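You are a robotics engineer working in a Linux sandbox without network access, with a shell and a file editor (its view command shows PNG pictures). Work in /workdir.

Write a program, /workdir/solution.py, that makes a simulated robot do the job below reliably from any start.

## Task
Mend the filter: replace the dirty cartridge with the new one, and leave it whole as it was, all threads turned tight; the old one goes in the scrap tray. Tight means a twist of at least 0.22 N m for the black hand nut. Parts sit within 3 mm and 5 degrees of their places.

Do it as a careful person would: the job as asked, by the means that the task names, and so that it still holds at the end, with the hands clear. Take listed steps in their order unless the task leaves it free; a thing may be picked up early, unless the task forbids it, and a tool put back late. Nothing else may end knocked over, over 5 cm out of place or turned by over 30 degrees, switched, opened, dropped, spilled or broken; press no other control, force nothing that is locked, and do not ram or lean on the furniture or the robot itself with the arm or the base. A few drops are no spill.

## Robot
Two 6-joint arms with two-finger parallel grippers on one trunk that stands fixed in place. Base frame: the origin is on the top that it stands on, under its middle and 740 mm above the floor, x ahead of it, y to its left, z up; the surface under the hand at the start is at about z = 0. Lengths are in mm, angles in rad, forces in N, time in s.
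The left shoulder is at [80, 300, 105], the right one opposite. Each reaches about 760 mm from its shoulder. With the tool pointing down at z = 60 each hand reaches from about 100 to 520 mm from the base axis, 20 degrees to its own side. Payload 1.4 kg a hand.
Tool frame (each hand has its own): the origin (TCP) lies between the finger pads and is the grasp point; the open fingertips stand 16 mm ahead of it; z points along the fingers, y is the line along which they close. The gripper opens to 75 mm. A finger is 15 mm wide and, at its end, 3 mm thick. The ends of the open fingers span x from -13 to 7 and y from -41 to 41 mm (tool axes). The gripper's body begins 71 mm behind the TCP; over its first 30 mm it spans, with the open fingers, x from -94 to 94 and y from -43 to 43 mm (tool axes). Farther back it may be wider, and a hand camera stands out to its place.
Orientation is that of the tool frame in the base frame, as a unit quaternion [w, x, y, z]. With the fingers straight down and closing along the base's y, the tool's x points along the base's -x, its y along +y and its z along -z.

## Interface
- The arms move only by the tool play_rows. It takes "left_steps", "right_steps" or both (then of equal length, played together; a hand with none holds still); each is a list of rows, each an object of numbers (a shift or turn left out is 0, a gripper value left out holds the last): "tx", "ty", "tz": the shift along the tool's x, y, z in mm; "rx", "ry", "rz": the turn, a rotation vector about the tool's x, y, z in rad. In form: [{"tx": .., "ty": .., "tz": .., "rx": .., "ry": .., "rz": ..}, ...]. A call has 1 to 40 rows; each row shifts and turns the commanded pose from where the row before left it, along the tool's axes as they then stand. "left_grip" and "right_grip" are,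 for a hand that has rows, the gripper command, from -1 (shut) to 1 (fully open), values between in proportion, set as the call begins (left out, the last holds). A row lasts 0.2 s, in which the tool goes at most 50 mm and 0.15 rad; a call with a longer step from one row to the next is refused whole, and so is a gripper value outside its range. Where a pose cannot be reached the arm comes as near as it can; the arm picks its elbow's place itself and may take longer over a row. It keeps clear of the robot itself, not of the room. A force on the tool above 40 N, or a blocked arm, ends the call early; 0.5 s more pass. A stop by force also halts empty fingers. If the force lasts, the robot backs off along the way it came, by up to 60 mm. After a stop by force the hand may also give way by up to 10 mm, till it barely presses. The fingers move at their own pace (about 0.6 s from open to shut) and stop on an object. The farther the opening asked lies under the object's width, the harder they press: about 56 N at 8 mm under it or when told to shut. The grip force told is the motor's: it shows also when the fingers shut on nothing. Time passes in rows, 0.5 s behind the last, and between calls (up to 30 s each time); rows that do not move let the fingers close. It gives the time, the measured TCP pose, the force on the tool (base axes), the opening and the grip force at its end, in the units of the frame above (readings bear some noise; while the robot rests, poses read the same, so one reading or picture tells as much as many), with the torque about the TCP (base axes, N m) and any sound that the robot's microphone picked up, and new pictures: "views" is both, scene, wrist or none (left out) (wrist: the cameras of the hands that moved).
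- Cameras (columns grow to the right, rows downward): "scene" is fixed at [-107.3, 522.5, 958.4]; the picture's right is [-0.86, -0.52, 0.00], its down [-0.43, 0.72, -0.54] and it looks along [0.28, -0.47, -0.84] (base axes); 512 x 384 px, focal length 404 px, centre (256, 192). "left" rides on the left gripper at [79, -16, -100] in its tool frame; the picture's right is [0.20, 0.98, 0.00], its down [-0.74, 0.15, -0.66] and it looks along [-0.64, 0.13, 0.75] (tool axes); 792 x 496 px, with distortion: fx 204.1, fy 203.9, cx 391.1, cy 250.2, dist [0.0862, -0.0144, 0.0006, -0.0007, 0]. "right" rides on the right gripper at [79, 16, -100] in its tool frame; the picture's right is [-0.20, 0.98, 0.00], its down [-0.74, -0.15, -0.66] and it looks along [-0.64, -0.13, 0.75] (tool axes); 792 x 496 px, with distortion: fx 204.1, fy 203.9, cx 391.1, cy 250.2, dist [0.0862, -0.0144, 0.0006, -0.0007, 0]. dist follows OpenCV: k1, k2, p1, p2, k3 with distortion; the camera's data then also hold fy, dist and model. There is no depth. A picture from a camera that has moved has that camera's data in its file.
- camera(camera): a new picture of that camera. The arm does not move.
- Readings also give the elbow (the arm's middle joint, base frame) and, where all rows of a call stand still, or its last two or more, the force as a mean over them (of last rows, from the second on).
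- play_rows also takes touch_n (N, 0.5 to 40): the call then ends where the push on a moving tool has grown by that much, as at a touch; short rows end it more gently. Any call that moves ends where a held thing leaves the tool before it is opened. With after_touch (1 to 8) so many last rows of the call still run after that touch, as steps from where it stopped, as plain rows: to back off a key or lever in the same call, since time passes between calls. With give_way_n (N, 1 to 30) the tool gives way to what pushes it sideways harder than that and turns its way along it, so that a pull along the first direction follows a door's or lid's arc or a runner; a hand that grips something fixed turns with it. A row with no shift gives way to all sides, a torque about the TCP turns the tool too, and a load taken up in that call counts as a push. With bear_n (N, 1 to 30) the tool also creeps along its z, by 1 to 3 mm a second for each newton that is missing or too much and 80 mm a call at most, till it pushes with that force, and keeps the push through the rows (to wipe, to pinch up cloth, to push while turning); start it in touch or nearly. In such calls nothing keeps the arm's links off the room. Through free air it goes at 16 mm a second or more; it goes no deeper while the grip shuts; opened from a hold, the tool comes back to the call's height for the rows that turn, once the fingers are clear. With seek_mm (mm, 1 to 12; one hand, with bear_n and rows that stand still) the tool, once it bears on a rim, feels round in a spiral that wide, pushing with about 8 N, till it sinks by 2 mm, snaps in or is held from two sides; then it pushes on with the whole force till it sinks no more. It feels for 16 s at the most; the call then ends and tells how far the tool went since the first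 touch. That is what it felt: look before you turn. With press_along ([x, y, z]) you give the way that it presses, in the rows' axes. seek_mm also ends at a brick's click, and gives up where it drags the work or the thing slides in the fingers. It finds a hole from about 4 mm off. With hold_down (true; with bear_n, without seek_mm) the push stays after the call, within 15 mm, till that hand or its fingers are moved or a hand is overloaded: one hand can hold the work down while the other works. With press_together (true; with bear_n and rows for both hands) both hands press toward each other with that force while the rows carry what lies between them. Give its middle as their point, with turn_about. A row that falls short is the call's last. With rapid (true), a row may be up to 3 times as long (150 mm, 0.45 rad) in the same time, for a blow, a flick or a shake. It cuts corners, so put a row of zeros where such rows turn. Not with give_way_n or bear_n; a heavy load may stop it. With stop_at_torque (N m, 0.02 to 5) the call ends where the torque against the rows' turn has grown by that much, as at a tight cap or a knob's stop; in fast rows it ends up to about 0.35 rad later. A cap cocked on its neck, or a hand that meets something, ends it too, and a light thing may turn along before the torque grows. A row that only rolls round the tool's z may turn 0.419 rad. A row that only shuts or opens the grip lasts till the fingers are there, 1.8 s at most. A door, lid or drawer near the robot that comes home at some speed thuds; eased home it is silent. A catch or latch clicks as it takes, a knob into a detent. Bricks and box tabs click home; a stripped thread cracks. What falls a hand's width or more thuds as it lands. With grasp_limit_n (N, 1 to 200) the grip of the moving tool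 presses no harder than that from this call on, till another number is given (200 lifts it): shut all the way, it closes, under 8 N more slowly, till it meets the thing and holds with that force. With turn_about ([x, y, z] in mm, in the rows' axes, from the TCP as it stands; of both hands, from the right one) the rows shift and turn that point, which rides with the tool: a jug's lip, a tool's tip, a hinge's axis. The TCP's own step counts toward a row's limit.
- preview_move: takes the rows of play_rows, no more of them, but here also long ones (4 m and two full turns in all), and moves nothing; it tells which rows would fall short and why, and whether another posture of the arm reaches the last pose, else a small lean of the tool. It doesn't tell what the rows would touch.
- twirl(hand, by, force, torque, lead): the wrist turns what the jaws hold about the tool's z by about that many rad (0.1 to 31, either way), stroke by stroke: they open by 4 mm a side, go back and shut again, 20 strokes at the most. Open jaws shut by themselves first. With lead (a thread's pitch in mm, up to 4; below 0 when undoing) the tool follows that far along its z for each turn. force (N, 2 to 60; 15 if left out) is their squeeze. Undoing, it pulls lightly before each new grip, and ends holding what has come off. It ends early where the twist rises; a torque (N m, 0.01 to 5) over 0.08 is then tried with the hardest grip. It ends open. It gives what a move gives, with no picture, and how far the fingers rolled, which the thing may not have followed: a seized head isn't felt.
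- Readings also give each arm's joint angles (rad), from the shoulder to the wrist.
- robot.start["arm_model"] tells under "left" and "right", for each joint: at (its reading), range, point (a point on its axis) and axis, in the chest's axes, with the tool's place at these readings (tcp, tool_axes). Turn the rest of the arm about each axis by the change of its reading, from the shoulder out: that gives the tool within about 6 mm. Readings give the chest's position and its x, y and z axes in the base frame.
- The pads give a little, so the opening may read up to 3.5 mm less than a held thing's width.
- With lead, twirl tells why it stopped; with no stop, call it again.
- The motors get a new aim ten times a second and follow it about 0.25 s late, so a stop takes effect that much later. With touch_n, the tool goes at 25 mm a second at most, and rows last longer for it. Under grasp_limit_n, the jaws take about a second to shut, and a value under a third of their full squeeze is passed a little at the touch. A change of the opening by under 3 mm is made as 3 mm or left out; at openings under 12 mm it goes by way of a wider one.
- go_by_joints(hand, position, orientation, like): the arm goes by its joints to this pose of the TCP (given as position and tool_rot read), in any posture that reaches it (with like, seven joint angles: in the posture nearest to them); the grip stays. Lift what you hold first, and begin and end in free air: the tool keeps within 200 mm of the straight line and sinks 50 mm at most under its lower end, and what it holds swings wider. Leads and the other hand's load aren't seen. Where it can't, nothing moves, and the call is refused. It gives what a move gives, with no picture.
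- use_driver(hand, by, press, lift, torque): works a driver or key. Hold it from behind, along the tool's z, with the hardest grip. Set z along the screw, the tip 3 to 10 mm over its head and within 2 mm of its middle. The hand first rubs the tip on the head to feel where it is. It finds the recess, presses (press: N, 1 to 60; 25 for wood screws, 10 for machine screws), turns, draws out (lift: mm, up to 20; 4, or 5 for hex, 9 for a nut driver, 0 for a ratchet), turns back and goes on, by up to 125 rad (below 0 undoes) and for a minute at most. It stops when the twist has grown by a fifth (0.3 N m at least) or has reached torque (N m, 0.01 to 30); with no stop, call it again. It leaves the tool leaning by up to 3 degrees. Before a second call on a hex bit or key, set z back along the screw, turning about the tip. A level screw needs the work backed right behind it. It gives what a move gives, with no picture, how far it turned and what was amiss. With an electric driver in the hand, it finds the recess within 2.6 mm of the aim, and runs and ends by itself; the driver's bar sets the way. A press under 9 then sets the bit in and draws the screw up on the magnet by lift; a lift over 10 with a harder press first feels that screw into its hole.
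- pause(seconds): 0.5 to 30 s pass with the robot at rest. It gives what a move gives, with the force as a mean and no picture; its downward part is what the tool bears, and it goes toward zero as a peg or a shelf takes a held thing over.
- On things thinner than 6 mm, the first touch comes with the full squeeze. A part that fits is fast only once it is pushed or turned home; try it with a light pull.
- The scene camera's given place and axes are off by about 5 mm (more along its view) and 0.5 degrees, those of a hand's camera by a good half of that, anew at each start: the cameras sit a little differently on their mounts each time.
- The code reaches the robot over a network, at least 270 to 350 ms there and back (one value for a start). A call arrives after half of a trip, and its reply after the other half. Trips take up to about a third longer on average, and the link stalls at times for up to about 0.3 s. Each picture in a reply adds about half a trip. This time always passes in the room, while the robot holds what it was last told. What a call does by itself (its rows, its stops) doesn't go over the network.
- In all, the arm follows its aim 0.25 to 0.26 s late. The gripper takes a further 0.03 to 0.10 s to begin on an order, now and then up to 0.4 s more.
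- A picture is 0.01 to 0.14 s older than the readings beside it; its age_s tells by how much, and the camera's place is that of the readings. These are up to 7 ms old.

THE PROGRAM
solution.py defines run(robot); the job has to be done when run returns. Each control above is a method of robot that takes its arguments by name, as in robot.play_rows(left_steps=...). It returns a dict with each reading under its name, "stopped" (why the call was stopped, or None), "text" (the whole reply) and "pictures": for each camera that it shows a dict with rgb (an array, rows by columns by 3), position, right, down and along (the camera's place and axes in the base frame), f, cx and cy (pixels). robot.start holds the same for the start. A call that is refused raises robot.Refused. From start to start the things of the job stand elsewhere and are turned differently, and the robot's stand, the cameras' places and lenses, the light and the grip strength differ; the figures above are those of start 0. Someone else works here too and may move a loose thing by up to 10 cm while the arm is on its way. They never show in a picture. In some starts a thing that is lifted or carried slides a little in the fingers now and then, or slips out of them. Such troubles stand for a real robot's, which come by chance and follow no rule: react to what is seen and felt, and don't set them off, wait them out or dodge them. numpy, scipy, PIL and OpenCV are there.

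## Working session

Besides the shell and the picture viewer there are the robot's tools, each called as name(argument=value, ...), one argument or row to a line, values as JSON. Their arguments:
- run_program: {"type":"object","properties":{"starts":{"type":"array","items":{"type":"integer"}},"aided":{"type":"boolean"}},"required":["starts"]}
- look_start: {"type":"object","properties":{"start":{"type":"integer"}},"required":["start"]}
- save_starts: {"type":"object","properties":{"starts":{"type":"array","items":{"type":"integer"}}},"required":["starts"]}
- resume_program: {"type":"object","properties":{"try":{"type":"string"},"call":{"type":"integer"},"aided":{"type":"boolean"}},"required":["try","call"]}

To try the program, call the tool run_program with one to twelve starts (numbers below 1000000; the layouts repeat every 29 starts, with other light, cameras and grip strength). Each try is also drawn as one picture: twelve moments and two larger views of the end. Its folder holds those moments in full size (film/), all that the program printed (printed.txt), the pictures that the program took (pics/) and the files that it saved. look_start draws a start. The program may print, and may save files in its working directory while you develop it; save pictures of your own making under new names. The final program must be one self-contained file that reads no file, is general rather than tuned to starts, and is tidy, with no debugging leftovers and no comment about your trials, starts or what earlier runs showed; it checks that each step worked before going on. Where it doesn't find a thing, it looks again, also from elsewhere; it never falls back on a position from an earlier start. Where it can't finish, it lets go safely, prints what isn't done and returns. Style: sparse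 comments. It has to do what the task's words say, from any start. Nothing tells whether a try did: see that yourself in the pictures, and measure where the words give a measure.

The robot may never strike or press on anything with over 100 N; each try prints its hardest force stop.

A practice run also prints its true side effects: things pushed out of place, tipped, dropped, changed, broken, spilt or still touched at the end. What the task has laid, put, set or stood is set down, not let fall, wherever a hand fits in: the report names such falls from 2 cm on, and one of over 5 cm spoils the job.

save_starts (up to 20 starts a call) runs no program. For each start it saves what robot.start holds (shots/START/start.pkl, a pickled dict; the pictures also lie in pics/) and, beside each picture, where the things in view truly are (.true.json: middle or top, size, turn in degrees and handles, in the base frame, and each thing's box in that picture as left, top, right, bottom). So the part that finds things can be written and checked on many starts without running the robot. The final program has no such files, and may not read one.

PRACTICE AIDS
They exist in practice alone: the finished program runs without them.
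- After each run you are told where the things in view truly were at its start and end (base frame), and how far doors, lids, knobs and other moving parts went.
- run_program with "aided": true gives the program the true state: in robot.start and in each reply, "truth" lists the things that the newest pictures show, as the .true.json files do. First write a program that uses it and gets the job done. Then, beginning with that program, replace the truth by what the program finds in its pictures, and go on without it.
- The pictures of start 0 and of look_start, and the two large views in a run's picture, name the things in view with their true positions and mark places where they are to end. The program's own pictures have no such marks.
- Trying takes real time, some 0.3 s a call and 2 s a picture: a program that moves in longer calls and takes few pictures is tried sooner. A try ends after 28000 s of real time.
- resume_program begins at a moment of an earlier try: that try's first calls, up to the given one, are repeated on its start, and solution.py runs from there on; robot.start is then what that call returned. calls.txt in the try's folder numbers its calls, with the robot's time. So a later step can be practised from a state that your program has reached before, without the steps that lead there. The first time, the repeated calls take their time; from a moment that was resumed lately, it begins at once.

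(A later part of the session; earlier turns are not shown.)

```bash
cd /workdir; ls dev runs; wc -l dev/*.py
```

```text
dev:
__pycache__
core.py
dbg.py
errm.py
errm2.py
errm3.py
errm4.py
errm5.py
ex1.py
fing.py
fing2.py
geo.py
harness.py
kin.py
lib.py
t1.py
trk.py
viz.py

runs:
003_start0
004_start0
004_start10
004_start17
004_start5
005_start0
006_start0
  520 dev/core.py
   23 dev/dbg.py
   55 dev/errm.py
   13 dev/errm2.py
   29 dev/errm3.py
   14 dev/errm4.py
   21 dev/errm5.py
   52 dev/ex1.py
   51 dev/fing.py
   51 dev/fing2.py
   95 dev/geo.py
   35 dev/harness.py
   33 dev/kin.py
   41 dev/lib.py
   21 dev/t1.py
   54 dev/trk.py
   30 dev/viz.py
 1138 total
```

```bash
cd /workdir; cat dev/core.py
```

```text
import cv2
import numpy as np
from scipy.linalg import block_diag
from scipy.ndimage import map_coordinates
from scipy.spatial.transform import Rotation

SIDES = ("left", "right")
UP = np.array([0.0, 0.0, 1.0])
inv = np.linalg.inv
norm = np.linalg.norm
rad = np.radians


class Trouble(Exception):
    pass


# ---------------------------------------------------------------- geometry

def frame(shift=(0, 0, 0), turn=(0, 0, 0)):
    pose = np.eye(4)
    pose[:3, :3] = cv2.Rodrigues(np.array(turn, float))[0]
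    pose[:3, 3] = shift
    return pose


def turn_of(pose):
    return Rotation.from_matrix(pose[:3, :3]).as_rotvec()


def apply(pose, points):
    return np.asarray(points, float) @ pose[:3, :3].T + pose[:3, 3]


def spin(point, angle):
    """A turn about the vertical through point."""
    return frame(point, UP * angle) @ frame(-np.asarray(point, float))


def raised(pose, height):
    return frame(UP * height) @ pose


def aim(point, heading, tilt):
    """Tool pose with the fingers down, leaning toward heading."""
    return frame(point, UP * heading) @ frame(turn=(0, np.pi - tilt, 0))


def wrap(angle):
    return (angle + np.pi) % (2 * np.pi) - np.pi


def ring(radius, height, count=24):
    a = np.linspace(0, 2 * np.pi, count, endpoint=False)
    return np.c_[radius * np.cos(a), radius * np.sin(a), np.full(count, height)]


def outline(profile, eye, step):
    """Points, outward normals and tangents on the silhouette of a convex turned solid."""
    corners = np.array([(0, profile[0][1]), *profile, (0, profile[-1][1])], float)
    sides = np.diff(corners, axis=0)
    lengths = norm(sides, axis=1)
    sides /= lengths[:, None]
    faces = np.c_[sides[:, 1], -sides[:, 0]]
    away, toward = max(np.hypot(*eye[:2]), 1e-6), np.arctan2(eye[1], eye[0])
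    rows = []
    for j in range(1, len(corners) - 1):
        r, z = corners[j]
        a = np.linspace(0, 2 * np.pi, max(16, int(2 * np.pi * r / step)), endpoint=False)
        seen = [f[0] * (away * np.cos(a - toward) - r) + f[1] * (eye[2] - z) > 0 for f in faces[j - 1:j + 1]]
        rows += [(b, r, z, *(faces[j - 1] + faces[j]), 0, 0, 1) for b in a[seen[0] != seen[1]]]
        if j < len(corners) - 2:
            k = (r - faces[j, 1] * (eye[2] - z) / faces[j, 0]) / away
            if abs(k) < 1:
                rows += [(toward + s * np.arccos(k), *(corners[j] + sides[j] * t), *faces[j], *sides[j], 0)
                         for s in (-1, 1) for t in np.arange(step / 2, lengths[j] - 1, step)]
    a, r, z, nr, nz, tr, tz, ta = np.array(rows).reshape(-1, 8).T
    c, s = np.cos(a), np.sin(a)
    return np.c_[r * c, r * s, z], np.c_[nr * c, nr * s, nz], np.c_[tr * c - ta * s, tr * s + ta * c, tz]


def crosses(points, ways, profile, margin):
    """Which of the rays from points along ways pass through a turned solid."""
    r, z = np.array(profile, float).T
    ways = ways / norm(ways, axis=1)[:, None]
    path = points[:, None] + ways[:, None] * np.r_[1:30:1.5, 30:260:4][:, None]
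    radius = np.interp(path[..., 2], np.r_[z[0] - margin, z, z[-1] + margin], np.r_[r[0], r, r[-1]] + margin, -1, -1)
    return (np.hypot(path[..., 0], path[..., 1]) < radius).any(1)


# ---------------------------------------------------------------- the parts, as (radius, height) profiles

class Solid:
    """A convex piece of a part; shade names the colour cue that marks its outline, if any."""

    def __init__(self, profile, shade=None):
        self.profile, self.shade = profile, shade


class Thing:
    """A turned part with its origin under its middle. It stands, is held, or rides on the filter's base."""

    def __init__(self, name, seat, *solids):
        self.name, self.seat, self.own = name, seat, solids
        self.height = max(s.profile[-1][1] for s in solids)
        self.radius = max(r for s in solids for r, _ in s.profile)
        self.pose = None
        self.arm = None
        self.in_hand = None
        self.riders = []
        self.covered = False

    @property
    def solids(self):
        return [*self.own] + [Solid([(r, z + rider.seat) for r, z in s.profile], None if rider.covered else s.shade)
                              for rider in self.riders for s in rider.own]

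    @property
    def place(self):
        return self.pose[:3, 3]


# the rim of a finger as the left hand's camera sees it, fully open
FINGER = np.array([(-40, 37.5, -34), (-6.3, 37.2, 13.1), (6, 37.3, 14), (7.5, 39.4, 12.8), (8.2, 43.7, -14.8), (8.6, 54, -40)])
FINGER_ROOT = np.array([(-55, 37.5, -72), (-55, 66, -72), (10, 66, -72), (10, 37.5, -72)])
OPEN = 75.0
FIXED = (0.5, 0.5, 0.5, 0.003, 0.003)


def finger(points, sign, opening):
    return (points - (0, (OPEN - opening) / 2, 0)) * (1, sign, 1)


# ---------------------------------------------------------------- pictures

class View:
    def __init__(self, picture):
        self.picture = picture
        self.pose = np.eye(4)
        self.pose[:3, :3] = Rotation.from_matrix(np.array([picture[k] for k in ("right", "down", "along")]).T).as_matrix()
        self.pose[:3, 3] = picture["position"]
        self.focal = np.array([picture["f"], picture.get("fy", picture["f"])])
        self.centre = np.array([picture["cx"], picture["cy"]]) - 0.5
        self.lens = picture.get("dist", np.zeros(5))
        rgb = picture["rgb"].astype(np.float32)
        self.blocked = np.zeros(rgb.shape[:2], np.uint8)
        r, g, b = rgb.transpose(2, 0, 1)
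        warm = (r + g) / 2
        wood = (b < 0.72 * warm) & (b > 0.25 * warm) & (g > 0.75 * r) & (g < 1.1 * r) & (warm > 60)
        self.wood = np.median(rgb[wood], axis=0) if wood.sum() > 500 else np.array([175.0, 155.0, 85.0])
        light = self.wood[:2].mean()
        self.shades = {"pale": (b - warm * self.wood[2] / light) / light * 2,
                       "blue": (b - r) / light,
                       "dark": -rgb.max(2) / light,
                       "finger": -warm / light}

    def project(self, points, pose=None):
        local = apply(inv(self.pose if pose is None else pose), points)
        depth = np.maximum(local[..., 2], 0.35 * norm(local, axis=-1))
        x, y = local[..., 0] / depth, local[..., 1] / depth
        k1, k2, p1, p2 = self.lens[:4]
        rr = np.minimum(x * x + y * y, 4.5)
        gain = 1 + k1 * rr + k2 * rr * rr
        pixels = np.stack([x * gain + 2 * p1 * x * y + p2 * (rr + 2 * x * x),
                           y * gain + p1 * (rr + 2 * y * y) + 2 * p2 * x * y], -1) * self.focal + self.centre
        return np.where((depth > local[..., 2])[..., None], -99.0, pixels)

    def sample(self, image, pixels, order=1):
        return map_coordinates(image, [pixels[..., 1], pixels[..., 0]], order=order, mode="nearest")

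    def inside(self, pixels):
        return ((pixels > 3) & (pixels < np.array(self.blocked.shape[::-1]) - 4)).all(-1)

    def shows(self, pixels):
        return self.inside(pixels) & (self.sample(self.blocked, pixels, 0) == 0)

    def across(self, points, outward, along, pose=None):
        """Pixels of outline points and the unit directions out of the outline."""
        pixels = self.project(points, pose)
        run, out = (self.project(points + 0.1 * d, pose) - pixels for d in (along, outward))
        normal = run[:, ::-1] * (1, -1) / (norm(run, axis=1)[:, None] + 1e-12)
        return pixels, normal * np.sign((normal * out).sum(1))[:, None]

    def edges(self, shade, pixels, normal, reach, least=0.05):
        """The strongest fall of a colour cue near each pixel, and whether there is one."""
        steps = np.arange(-reach - 1.5, reach + 1.6, 0.5)
        line = pixels[:, None] + normal[:, None] * steps[:, None]
        aside = (normal[:, ::-1] * (1, -1))[:, None]
        values = sum(self.sample(self.shades[shade], line + k * aside) for k in (-1, 0, 1)) / 3
        fall, steps = values[:, :-4] - values[:, 4:], steps[2:-2]
        best = np.clip((fall * np.exp(-0.5 * (steps / reach) ** 2)).argmax(1), 1, len(steps) - 2)
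        rows = np.arange(len(pixels))
        for _ in range(2):
            best = np.clip(best + np.argmax([fall[rows, best + k] for k in (-1, 0, 1)], 0) - 1, 1, len(steps) - 2)
        before, peak, after = (fall[rows, best + k] for k in (-1, 0, 1))
        shift = steps[best] + 0.25 * (before - after) / np.minimum(before - 2 * peak + after, -1e-9)
        found = (peak > least) & (peak >= before) & (peak >= after)
        return pixels + normal * np.where(found, shift, 0)[:, None], found


# ---------------------------------------------------------------- arms

class Arm:
    JOINTS = [0, 1, 3, 4, 5, 6]

    def __init__(self, start, side):
        model = start["arm_model"][side]
        chest = np.eye(4)
        chest[:3, :3], chest[:3, 3] = np.array(start["chest axes"]).T, start["chest position"]
        self.side = side
        self.zero, self.limits = np.array(model["at"])[self.JOINTS], np.array(model["range"])[self.JOINTS]
        self.points = apply(chest, np.array(model["point"])[self.JOINTS])
        self.axes = np.array(model["axis"])[self.JOINTS] @ chest[:3, :3].T
        self.axes /= norm(self.axes, axis=1)[:, None]
        self.tool = chest @ frame(model["tcp"], turn_of(np.array(model["tool_axes"]).T))
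        self.foot = self.points[0] * (1, 1, 0)
        self.read(start)
        self.ordered = self.reading
        self.mount = inv(self.reading) @ View(start["pictures"][side]).pose
        # six joint offsets, the shift and turn of the camera on its mount, and a shift of the whole arm
        self.errors = np.zeros(15)
        spread = np.diag(np.r_[rad([0.6, 0.6, 0.6, 4.5, 3.0, 3.0]), [2.7] * 3, rad([0.25] * 3), [3.0] * 3])
        spread[12:, :6] = -self.slopes(self.chain(self.joints))[:3] @ spread[:6, :6]
        self.doubt = spread @ spread.T

    def read(self, reply):
        def get(name):
            return np.array(reply[f"{self.side}_{name}"], float)
        self.reading = frame(get("position"), Rotation.from_quat(np.roll(get("tool_rot"), -1)).as_rotvec())
        self.joints = get("joint angles")[self.JOINTS]
        self.force, self.moment = get("contact_force"), get("moment")
        self.opening = float(get("gripper_width"))

    def chain(self, joints):
        links = [np.eye(4)]
        for point, axis, angle in zip(self.points, self.axes, joints - self.zero):
            links.append(links[-1] @ frame(point, axis * angle) @ frame(-point))
        return links

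    def forward(self, joints):
        return self.chain(joints)[-1] @ self.tool

    def slopes(self, links):
        axes = np.array([link[:3, :3] @ axis for link, axis in zip(links, self.axes)])
        levers = (links[-1] @ self.tool)[:3, 3] - [apply(link, point) for link, point in zip(links, self.points)]
        return np.vstack([np.cross(axes, levers).T, 200 * axes.T])

    def solve(self, pose, joints=None):
        """Motor angles that truly bring the tool to pose, and their least room to a limit."""
        if joints is None:
            joints = np.array([self.axes[0, 2] * self.bearing(pose[:3, 3]), 0.1, 1.7, 1.1, np.pi / 2, 0])
        for _ in range(30):
            links = self.chain(joints + self.errors[:6])
            tool = frame(self.errors[12:]) @ links[-1] @ self.tool
            miss = np.r_[pose[:3, 3] - tool[:3, 3], 200 * turn_of(pose[:3, :3] @ tool[:3, :3].T)]
            if np.abs(miss).max() < 0.01:
                return joints, np.minimum(joints - self.limits[:, 0], self.limits[:, 1] - joints).min()
            slope = self.slopes(links)
            step = np.linalg.solve(slope.T @ slope + 10 * np.eye(6), slope.T @ miss)
            joints = joints + step * min(1, 0.4 / np.abs(step).max())
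        return joints, -1.0

    def correct(self, pose, errors=None):
        """Where the tool truly is when the motors put it at pose, in the present posture."""
        errors = self.errors if errors is None else errors
        return frame(errors[12:]) @ self.forward(self.joints + errors[:6]) @ inv(self.forward(self.joints)) @ pose

    @property
    def pose(self):
        return self.correct(self.reading)

    def lens_pose(self, errors):
        return frame(errors[6:9]) @ self.mount @ frame(turn=errors[9:12])

    def bearing(self, point):
        return np.arctan2(point[1] - self.foot[1], point[0] - self.foot[0])

    def distance(self, point):
        return np.hypot(point[0] - self.foot[0], point[1] - self.foot[1])


def cartridge(name):
    return Thing(name, 30, Solid([(28.5, 0), (28.5, 5)], "pale"), Solid([(27.6, 5), (27.6, 85)], "pale"),
                 Solid([(28.5, 85), (28.5, 90)], "pale"), Solid([(13, 90), (13, 90.01)], "dark"))


class Bot:
    """Moves the arms and looks; every look also refines how far the arms' readings are off."""

    def __init__(self, robot):
        self.robot = robot
        self.arms = [Arm(robot.start, side) for side in SIDES]
        self.left, self.right = self.arms
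        self.base = Thing("filter base", 0, Solid([(62, 0), (64.8, 5), (64.8, 20.9), (61.2, 29.1)], "pale"),
                          Solid([(50, 29.1), (48, 37)]), Solid([(4, 37), (4, 152)]))
        self.housing = Thing("housing", 30, Solid([(41.5, 0), (41.5, 92.4)]),
                             Solid([(42, 92.5), (42, 95.4), (38.2, 99.6)], "blue"), Solid([(20.5, 99.6), (20.5, 114)]))
        self.nut = Thing("nut", 144, Solid([(10, 0), (10, 4.9)]), Solid([(17.1, 4.9), (17.1, 17)], "dark"))
        self.new, self.old = cartridge("new cartridge"), cartridge("dirty cartridge")
        self.old.covered = True
        self.base.riders = [self.old, self.housing, self.nut]
        self.things = [self.base, self.housing, self.nut, self.new, self.old]
        # both arms' errors and the place of the filter's base, with their covariance
        self.state = np.zeros(32)
        self.doubt = block_diag(self.left.doubt, self.right.doubt, 50 ** 2 * np.eye(2))

    def call(self, control, **arguments):
        reply = getattr(self.robot, control)(**arguments)
        for arm in self.arms:
            arm.read(reply)
        for thing in self.things:
            if thing.arm:
                thing.pose = thing.arm.pose @ thing.in_hand
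        return reply

    # ------------------------------------------------------------ motion

    def play(self, arm, poses, grip=None, **options):
        """Take the tool through true poses, one row each. Returns why it was stopped, if it was."""
        joints, orders = arm.joints, []
        for pose in poses:
            joints, room = arm.solve(pose, joints)
            if room < -0.02:
                raise Trouble(f"the {arm.side} arm cannot reach {pose[:3, 3].round()}")
            orders.append(arm.forward(joints))
        return self.order(arm, orders, grip, **options)

    def order(self, arm, orders, grip=None, **options):
        if grip is not None:
            options[arm.side + "_grip"] = float(np.clip(2 * grip / OPEN - 1, -1, 1))
        for first in range(0, len(orders), 40):
            rows = []
            for order in orders[first:first + 40]:
                step = inv(arm.ordered) @ order
                rows.append(dict(zip(("tx", "ty", "tz", "rx", "ry", "rz"), map(float, np.r_[step[:3, 3], turn_of(step)]))))
                arm.ordered = order
            stopped = self.call("play_rows", **{arm.side + "_steps": rows}, **options)["stopped"]
            if stopped:
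                arm.ordered = arm.reading
                return stopped
        return None

    def path(self, arm, start, goal, pace):
        """Eased steps from start to goal, swinging round the arm's foot."""
        swing = wrap(arm.bearing(goal[:3, 3]) - arm.bearing(start[:3, 3]))
        near = spin(arm.foot, -swing) @ goal
        shift, turn = near[:3, 3] - start[:3, 3], turn_of(inv(start) @ near)
        length = np.hypot(norm(shift), swing * max(arm.distance(p[:3, 3]) for p in (start, goal)))
        count = int(np.ceil(max(length / pace, (norm(turn) + abs(swing)) / min(0.09, pace / 200), 1e-3)))
        even = np.arange(1, count + 1) / count
        return [spin(arm.foot, swing * t) @ frame(shift * t) @ start @ frame(turn=turn * t)
                for t in even - 0.45 * np.sin(2 * np.pi * even) / (2 * np.pi)]

    def move(self, arm, *goals, pace=28, **options):
        poses, start = [], arm.correct(arm.ordered)
        for goal in goals:
            poses += self.path(arm, start, goal, pace)
            start = goal
        return self.play(arm, poses, **options)

    def settle(self, arm, goal, within=0.7):
        """Nudge the tool past its joints' friction till it rests at goal."""
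        for _ in range(4):
            miss = goal[:3, 3] - arm.pose[:3, 3]
            if norm(miss) < within:
                break
            ordered = arm.ordered
            self.order(arm, [frame(0.7 * miss) @ ordered] * 2)
            arm.ordered = ordered

    def grip(self, arm, opening, **options):
        self.order(arm, [arm.ordered] * 2, opening, **options)
        return arm.opening

    # ------------------------------------------------------------ sight

    def picture(self, arm):
        view = View(self.call("play_rows", **{arm.side + "_steps": [{}]}, views="wrist")["pictures"][arm.side])
        view.hand = view.pose @ inv(arm.mount)
        lens = arm.lens_pose(arm.errors)
        for sign in (-1, 1):
            pixels = view.project(finger(np.r_[FINGER, FINGER_ROOT], sign, arm.opening), lens)
            cv2.fillConvexPoly(view.blocked, cv2.convexHull(pixels.round().astype(np.int32)), 1)
        view.blocked[335:, 200:585] = 1
        view.blocked = cv2.dilate(view.blocked, np.ones((7, 7)))
        view.pose = arm.correct(view.hand) @ lens
        return view

    def contours(self, view, thing, pose, step=3.0, camera=None):
        """(shade, points, outward, along) for each stretch of a thing's outline that should show."""
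        camera = view.pose if camera is None else camera
        eye = apply(inv(pose), camera[:3, 3])
        step *= max(0.5, norm(eye - UP * thing.height / 2) / view.focal[0])
        solids, found = thing.solids, []
        others = [(inv(other.pose) @ pose, s) for other in self.things
                  if other is not thing and other.pose is not None for s in other.solids]
        for solid in solids:
            if not solid.shade:
                continue
            points, outward, along = outline(solid.profile, eye, step)
            keep = view.shows(view.project(apply(pose, points), camera))
            for link, rival, margin in [(np.eye(4), s, 0) for s in solids if s is not solid] + [(*o, 1.5) for o in others]:
                if keep.any():
                    there = apply(link, points[keep])
                    ways = apply(link, eye) - there
                    lost = crosses(there, ways, rival.profile, margin)
                    if rival.shade == solid.shade:
                        lost |= crosses(there, -ways, rival.profile, margin)
                    keep[keep] = ~lost
            if keep.any():
                found.append((solid.shade, points[keep], outward[keep], along[keep]))
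        return found

    def search(self, view, thing, centre, radius, tile=36):
        """Where near centre an upright thing's outline fits the picture best: (score, place)."""
        blurred = {shade: cv2.GaussianBlur(image, (0, 0), 1.2) for shade, image in view.shades.items()}
        fine = np.arange(-tile / 2, tile / 2, 3.0)
        shifts = np.array([(x, y, 0) for x in fine for y in fine])
        count = int(np.ceil(radius / tile - 0.5))
        best = (0.0, np.array(centre, float))
        for i, j in np.ndindex(2 * count + 1, 2 * count + 1):
            offset = np.array([i - count, j - count, 0]) * tile
            if norm(offset) > radius + tile / 2:
                continue
            middle, votes = centre + offset, []
            for shade, points, outward, along in self.contours(view, thing, frame(middle), 5 if view.focal[0] < 300 else 2.5):
                normal = view.across(points + middle, outward, along)[1]
                pixels = view.project(points + middle + shifts[:, None])
                fall = view.sample(blurred[shade], pixels - 2 * normal) - view.sample(blurred[shade], pixels + 2 * normal)
                votes.append(np.tanh(fall / 0.2) * view.shows(pixels))
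            if votes:
                scores = np.hstack(votes).sum(1) / (sum(v.shape[1] for v in votes) + 8)
                best = max(best, (scores.max(), middle + shifts[scores.argmax()]), key=lambda b: b[0])
        return best

    def adjust(self, arm, view, thing, spread, reaches, blob=None):
        """Fit a thing's outline (or the fingers') in a hand's picture. Returns the share of it that matched."""
        own = np.arange(15) + 15 * self.arms.index(arm)
        free = np.r_[own, 30:37]
        prior = np.r_[self.state, np.zeros(5)]
        weight = inv(block_diag(self.doubt, np.diag(np.square(spread))))

        def poses(x):
            hand = arm.correct(view.hand, x[own])
            if thing is None:
                pose = hand
            elif thing.arm:
                pose = hand @ thing.in_hand @ frame(thing.pivot) @ frame(x[32:35], (*x[35:], 0)) @ frame(-thing.pivot)
            else:
                pose = frame(x[32:35] + ((*x[30:32], 0) if thing is self.base else thing.place * (1, 1, 0)), (*x[35:], 0))
            return hand @ arm.lens_pose(x[own]), pose, hand

        def misses(x):
            camera, pose, _ = poses(x)
            return ((view.project(points, inv(pose) @ camera) - targets) * normals).sum(1)

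        x = prior.copy()
        for reach in reaches:
            camera, pose, _ = poses(x)
            parts = []
            for shade, *contour in self.contours(view, thing, pose, camera=camera) if thing else self.finger_contours(arm):
                pixels, normal = view.across(*contour, inv(pose) @ camera)
                if reach:
                    pixels, found = view.edges(shade, pixels, normal, reach)
                else:
                    pixels, found = blob[(normal @ blob.T).argmax(1)], np.full(len(pixels), shade == "blue")
                parts.append((contour[0][found], pixels[found], normal[found], found))
            if sum(len(part[0]) for part in parts) < 15:
                return 0.0
            points, targets, normals, found = (np.concatenate(column) for column in zip(*parts))
            noise = max(0.3, (reach or 8) / 8) * np.sqrt(max(1, len(points) / 20))
            for _ in range(4):
                miss, slope = misses(x), np.zeros((len(points), 37))
                for k in free:
                    slope[:, k] = (misses(x + 1e-4 * np.eye(37)[k]) - miss) / 1e-4
                trust = 1 / (1 + (miss / max(0.5, (reach or 8) / 4, np.median(np.abs(miss)))) ** 2) / noise ** 2
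                certainty = weight + slope.T @ (slope * trust[:, None])
                x = x - np.linalg.solve(certainty, weight @ (x - prior) + slope.T @ (trust * miss))
        miss = misses(x)
        match = (np.abs(miss) < 0.9).sum() / len(found)
        surprise = (x - prior) @ weight @ (x - prior)
        self.debug(view, thing, targets, miss, match, surprise, x[32:], poses(x)[1])
        if match < 0.5 or surprise > 60:
            return 0.0
        view.pose, pose, hand = poses(x)
        self.state, self.doubt = x[:32], inv(certainty)[:32, :32]
        for k, each in enumerate(self.arms):
            each.errors = self.state[15 * k:15 * k + 15]
        if thing:
            thing.pose = pose
            if thing.arm:
                thing.in_hand = inv(hand) @ pose
        return match

    def suppose_base(self, place, doubt):
        self.base.pose = frame(place * (1, 1, 0))
        self.state[30:] = place[:2]
        self.doubt = block_diag(self.doubt[:30, :30], doubt ** 2 * np.eye(2))

    def lock_on(self, arm, view):
        """First sight of the filter, when the arm may still be centimetres off: start from its blue cap."""
        count, labels, stats, middles = cv2.connectedComponentsWithStats((view.shades["blue"] > 0.22).astype(np.uint8))
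        offs = norm(middles - view.project(self.base.place + UP * 125), axis=1)
        for k in sorted((k for k in range(1, count) if stats[k, 4] > 400 and offs[k] < 160), key=lambda k: offs[k]):
            blob = cv2.convexHull(np.argwhere(labels == k)[:, ::-1].astype(np.float32))[:, 0]
            if self.adjust(arm, view, self.base, FIXED, (0, 0, 0, 5, 14, 9, 5, 2.5, 2.5), blob):
                return True
        return False

    def finger_contours(self, arm):
        along = np.diff(FINGER, axis=0)
        steps = [(j, t) for j, n in enumerate((14, 4, 2, 8, 10)) for t in (np.arange(n) + 0.5) / n]
        points = np.array([FINGER[j] + along[j] * t for j, t in steps])
        outward = np.array([((0, -1, 0), (0, -1, 1), (0, 0, 1), (0, 1, 0.2), (0, 1, 0.2))[j] for j, _ in steps])
        along = np.array([along[j] / norm(along[j]) for j, _ in steps])
        shift = (0, -0.5 if arm is self.left else 0.5, 0)
        return [("finger", finger(points, s, arm.opening) + shift, outward * (1, s, 1), along * (1, s, 1)) for s in (-1, 1)]

    def debug(self, *a):
        pass
```

```bash
cd /workdir; cat dev/ex1.py dev/dbg.py dev/harness.py dev/viz.py; cat solution.py
```

```text
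from harness import *
from dbg import *
class B(Dbg,Bot): pass
def off(point,h,a,z,b=0): return np.array([point[0]+a*np.cos(h)-b*np.sin(h),point[1]+a*np.sin(h)+b*np.cos(h),z])
def calib(b,arm):
    p=arm.pose
    home=aim((250,arm.foot[1],230),0,rad(25))
    b.move(arm,frame((-40,0,30))@p,home)
    for i,(a,z,dh,t) in enumerate([(-70,250,0,27),(-20,210,.9,25),(-20,210,-.9,25),(-40,200,0,40),(-10,200,0,20)]):
        h=arm.bearing(b.base.place)+dh
        b.move(arm,aim(off(b.base.place,h,a,z),h,rad(t)))
        v=b.picture(arm)
        if i<3: b.adjust(arm,v,None,[1]*5,(10,5,2.5))
        if i==0: b.lock_on(arm,v)
        else: b.adjust(arm,v,b.base,FIXED,(12,7,4,2.5))
    print(np.degrees(arm.errors[:6]),arm.errors[6:9],arm.errors[12:])
    return home
def first(b):
    v=View(b.robot.start['pictures']['scene'])
    sc,pl=b.search(v,b.base,np.array([200,0,0.]),180)
    b.suppose_base(pl,7)
    arm=min(b.arms,key=lambda a:a.distance(pl)); other=b.left if arm is b.right else b.right
    b.move(other,calib(b,other))
    calib(b,arm)
    return arm,other
def run(robot):
    b=B(Rec(robot))
    arm,other=first(b)
    h=arm.bearing(b.base.place); T=rad(18)
    def at(dh,z): return aim(off(b.base.place,h+dh,-3,z),h+dh,T)
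    b.move(arm,at(0,185)); b.adjust(arm,b.picture(arm),b.base,FIXED,(4,2.5))
    ho=other.bearing(b.base.place)
    z=163
    b.move(arm,at(0,z),grip=55); b.settle(arm,at(0,z)); b.adjust(arm,b.picture(arm),b.base,FIXED,(4,2.5))
    for k in range(16):
        b.play(arm,[at(x,z) for x in np.linspace(0 if k==0 else 1,-1,20)])
        b.settle(arm,at(-1,z))
        b.grip(arm,0,grasp_limit_n=25)
        for j in range(2 if k<2 else 1):
            seg=np.linspace(-1,1,21)[1:]
            if k<2: seg=seg[10*j:10*j+10]
            b.play(arm,[at(x,z+(x+1)/2*.5) for x in seg])
        z+=.5
        b.play(arm,[at(1,z+4)]*3)
        lift=arm.pose[2,3]-z
        if lift>2.8: print('OFF'); break
        b.play(arm,[at(1,z)]*2)
        b.grip(arm,46)
        b.picture(arm); t=b.robot.truths; print(k,t['black hand nut'],t['water filter base']['centre'],t['water filter base']['yaw'],t['clear filter housing']['yaw'])
    b.picture(arm)
    b.move(arm,at(0,185)); b.picture(arm); print(b.robot.truths['black hand nut'])
    b.move(arm,at(0,200)); b.picture(arm)
import numpy as np, cv2, os
from core import *
class Dbg:
    out='dbg'; verbose=True; shots=[]
    def call(s,control,**a):
        r=super().call(control,**a)
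        if 'views' not in a and s.verbose:
            arm=s.left if 'left_steps' in a or a.get('hand')=='left' else s.right
            P=arm.pose; o={k:v for k,v in a.items() if 'steps' not in k}
            print(s.robot.n,'t%.0f'%r['time'],arm.side[0],len(a.get(arm.side+'_steps',[])),o or '','p',P[:3,3].round(1),'lag',(arm.reading[:3,3]-arm.ordered[:3,3]).round(1),'%.1f'%np.degrees(turn_of(arm.reading@inv(arm.ordered))[2]),'F',arm.force,'M',arm.moment,'w',arm.opening,r[arm.side+'_grip_force'],r['stopped'] or '',*[l for l in r['text'].split('\n') if not l.startswith(('left','right','time','chest'))])
        return r
    def debug(s,view,thing,targets,miss,match,surprise,d,pose):
        name=thing.name if thing else 'fingers'
        tn={'filter base':'clear filter housing','housing':'clear filter housing','nut':'black hand nut','new cartridge':'cartridge','dirty cartridge':'dirty cartridge'}.get(name)
        t=s.robot.truths.get(tn)
        print(s.robot.n,'  see',name,'n',len(miss),'match %.2f med %.2f surprise %.0f'%(match,np.median(abs(miss)),surprise),'at',pose[:3,3].round(1),'tilt',np.degrees(pose[:2,2]).round(1),*(['truth',t['centre'],t['tilt']] if t and thing else []))
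        os.makedirs(s.out,exist_ok=True)
        c=np.clip((targets.min(0)+targets.max(0))/2,(130,130),(662,366)).astype(int)-130
        im=view.picture['rgb'][c[1]:c[1]+260,c[0]:c[0]+260]
        im=cv2.resize((255*(im/255.)**.7).astype(np.uint8),None,fx=2,fy=2,interpolation=cv2.INTER_CUBIC)
        for u,m in zip(targets,miss): cv2.circle(im,tuple(((u-c+.5)*2).astype(int).tolist()),1,(0,255,0) if abs(m)<.9 else (255,0,0),-1)
        im=np.ascontiguousarray(im[::-1,::-1]); cv2.putText(im,'%d %s %.2f'%(s.robot.n,name,match),(5,20),0,.7,(255,0,255),2)
        cv2.imwrite('%s/%03d_%s.jpg'%(s.out,s.robot.n,name.replace(' ','_')),im[...,::-1])
import pickle, cv2, numpy as np, glob, traceback
np.set_printoptions(precision=2,suppress=True,linewidth=170)
def pack(r):
    r=dict(r); r['pictures']={c:{**p,'rgb':cv2.imencode('.png',p['rgb'])[1]} for c,p in (r.get('pictures') or {}).items()}; return r
def unpack(r):
    r=dict(r); r['pictures']={c:{**p,'rgb':cv2.imdecode(p['rgb'],1)} for c,p in r['pictures'].items()}; return r
def getlog(run):
    out=[]
    with open(glob.glob(f'/workdir/runs/{run}*/log.pk')[0],'rb') as f:
        while True:
            try: out.append(pickle.load(f))
            except EOFError: return out
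class End(BaseException): pass
class Rec:
    """logs calls; with `old` (a log) the first calls are answered from it"""
    def __init__(s,robot,old=None,upto=None):
        s.robot=robot; s.old=old[:None if upto is None else upto+1] if old else None; s.n=0
        s.start=unpack(old[0][2]) if old else robot.start
        s.Refused=robot.Refused if robot else type('Refused',(Exception,),{})
        s.f=open('log.pk','wb') if robot else None
        s.last=s.start; s.truths={}; s.put('start',{},s.start)
    def put(s,name,k,r):
        s.last=r
        for t in r.get('truth') or []: s.truths[t['name']]=t
        if s.f: pickle.dump((name,k,pack(r)),s.f); s.f.flush()
    def __getattr__(s,name):
        def call(**k):
            s.n+=1
            if s.old and s.n<len(s.old):
                if s.old[s.n][0]!=name: print('REPLAY MISMATCH',s.n,name,s.old[s.n][0]); raise End
                r=unpack(s.old[s.n][2]); k=s.old[s.n][1]
            elif s.robot is None: raise End
            else: r=getattr(s.robot,name)(**k)
            s.put(name,k,r); return r
        return call
import numpy as np, pickle, cv2
from kin import *
np.set_printoptions(precision=2,suppress=True,linewidth=160)
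def camR(p): return Rot.from_matrix(np.array([p['right'],p['down'],p['along']]).T).as_matrix()
def proj(p,X,pose=None):
    c,R=pose if pose else (p['position'],camR(p))
    Y=(np.asarray(X,float)-c)@R
    x,y=Y[...,0]/Y[...,2],Y[...,1]/Y[...,2]
    k1,k2,p1,p2,k3=p.get('dist',np.zeros(5))
    r=x*x+y*y;g=1+k1*r+k2*r*r
    return np.stack([p['f']*(x*g+2*p1*x*y+p2*(r+2*x*x))+p['cx'],p.get('fy',p['f'])*(y*g+p1*(r+2*y*y)+2*p2*x*y)+p['cy']],-1)
def circ(c,r,z,n=60):
    a=np.linspace(0,2*np.pi,n)
    return np.stack([c[0]+r*np.cos(a),c[1]+r*np.sin(a),z+0*a],-1)
def crop(p,box,s,pts=(),gamma=1):
    x0,y0,x1,y1=box
    im=p['rgb'][y0:y1,x0:x1]
    if gamma!=1: im=(255*(im/255.)**gamma).astype(np.uint8)
    im=cv2.resize(im,None,fx=s,fy=s,interpolation=cv2.INTER_CUBIC)
    for u in pts:
        for a in u: cv2.circle(im,(int((a[0]-x0+.5)*s),int((a[1]-y0+.5)*s)),1,(255,0,255),-1)
    return im
def grid(ims,n,name='/tmp/z.png'):
    h=max(i.shape[0] for i in ims);w=max(i.shape[1] for i in ims)
    W=np.zeros((h*((len(ims)+n-1)//n),w*n,3),np.uint8)
    for k,i in enumerate(ims): W[k//n*h:k//n*h+i.shape[0],k%n*w:k%n*w+i.shape[1]]=i
    cv2.imwrite(name,W[...,::-1])
def load(run): 
    import glob
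    return pickle.load(open(glob.glob(f'/workdir/runs/{run}*/log.pkl')[0],'rb'))
import sys; sys.path.insert(0,'/workdir/dev')
from ex1 import run
```

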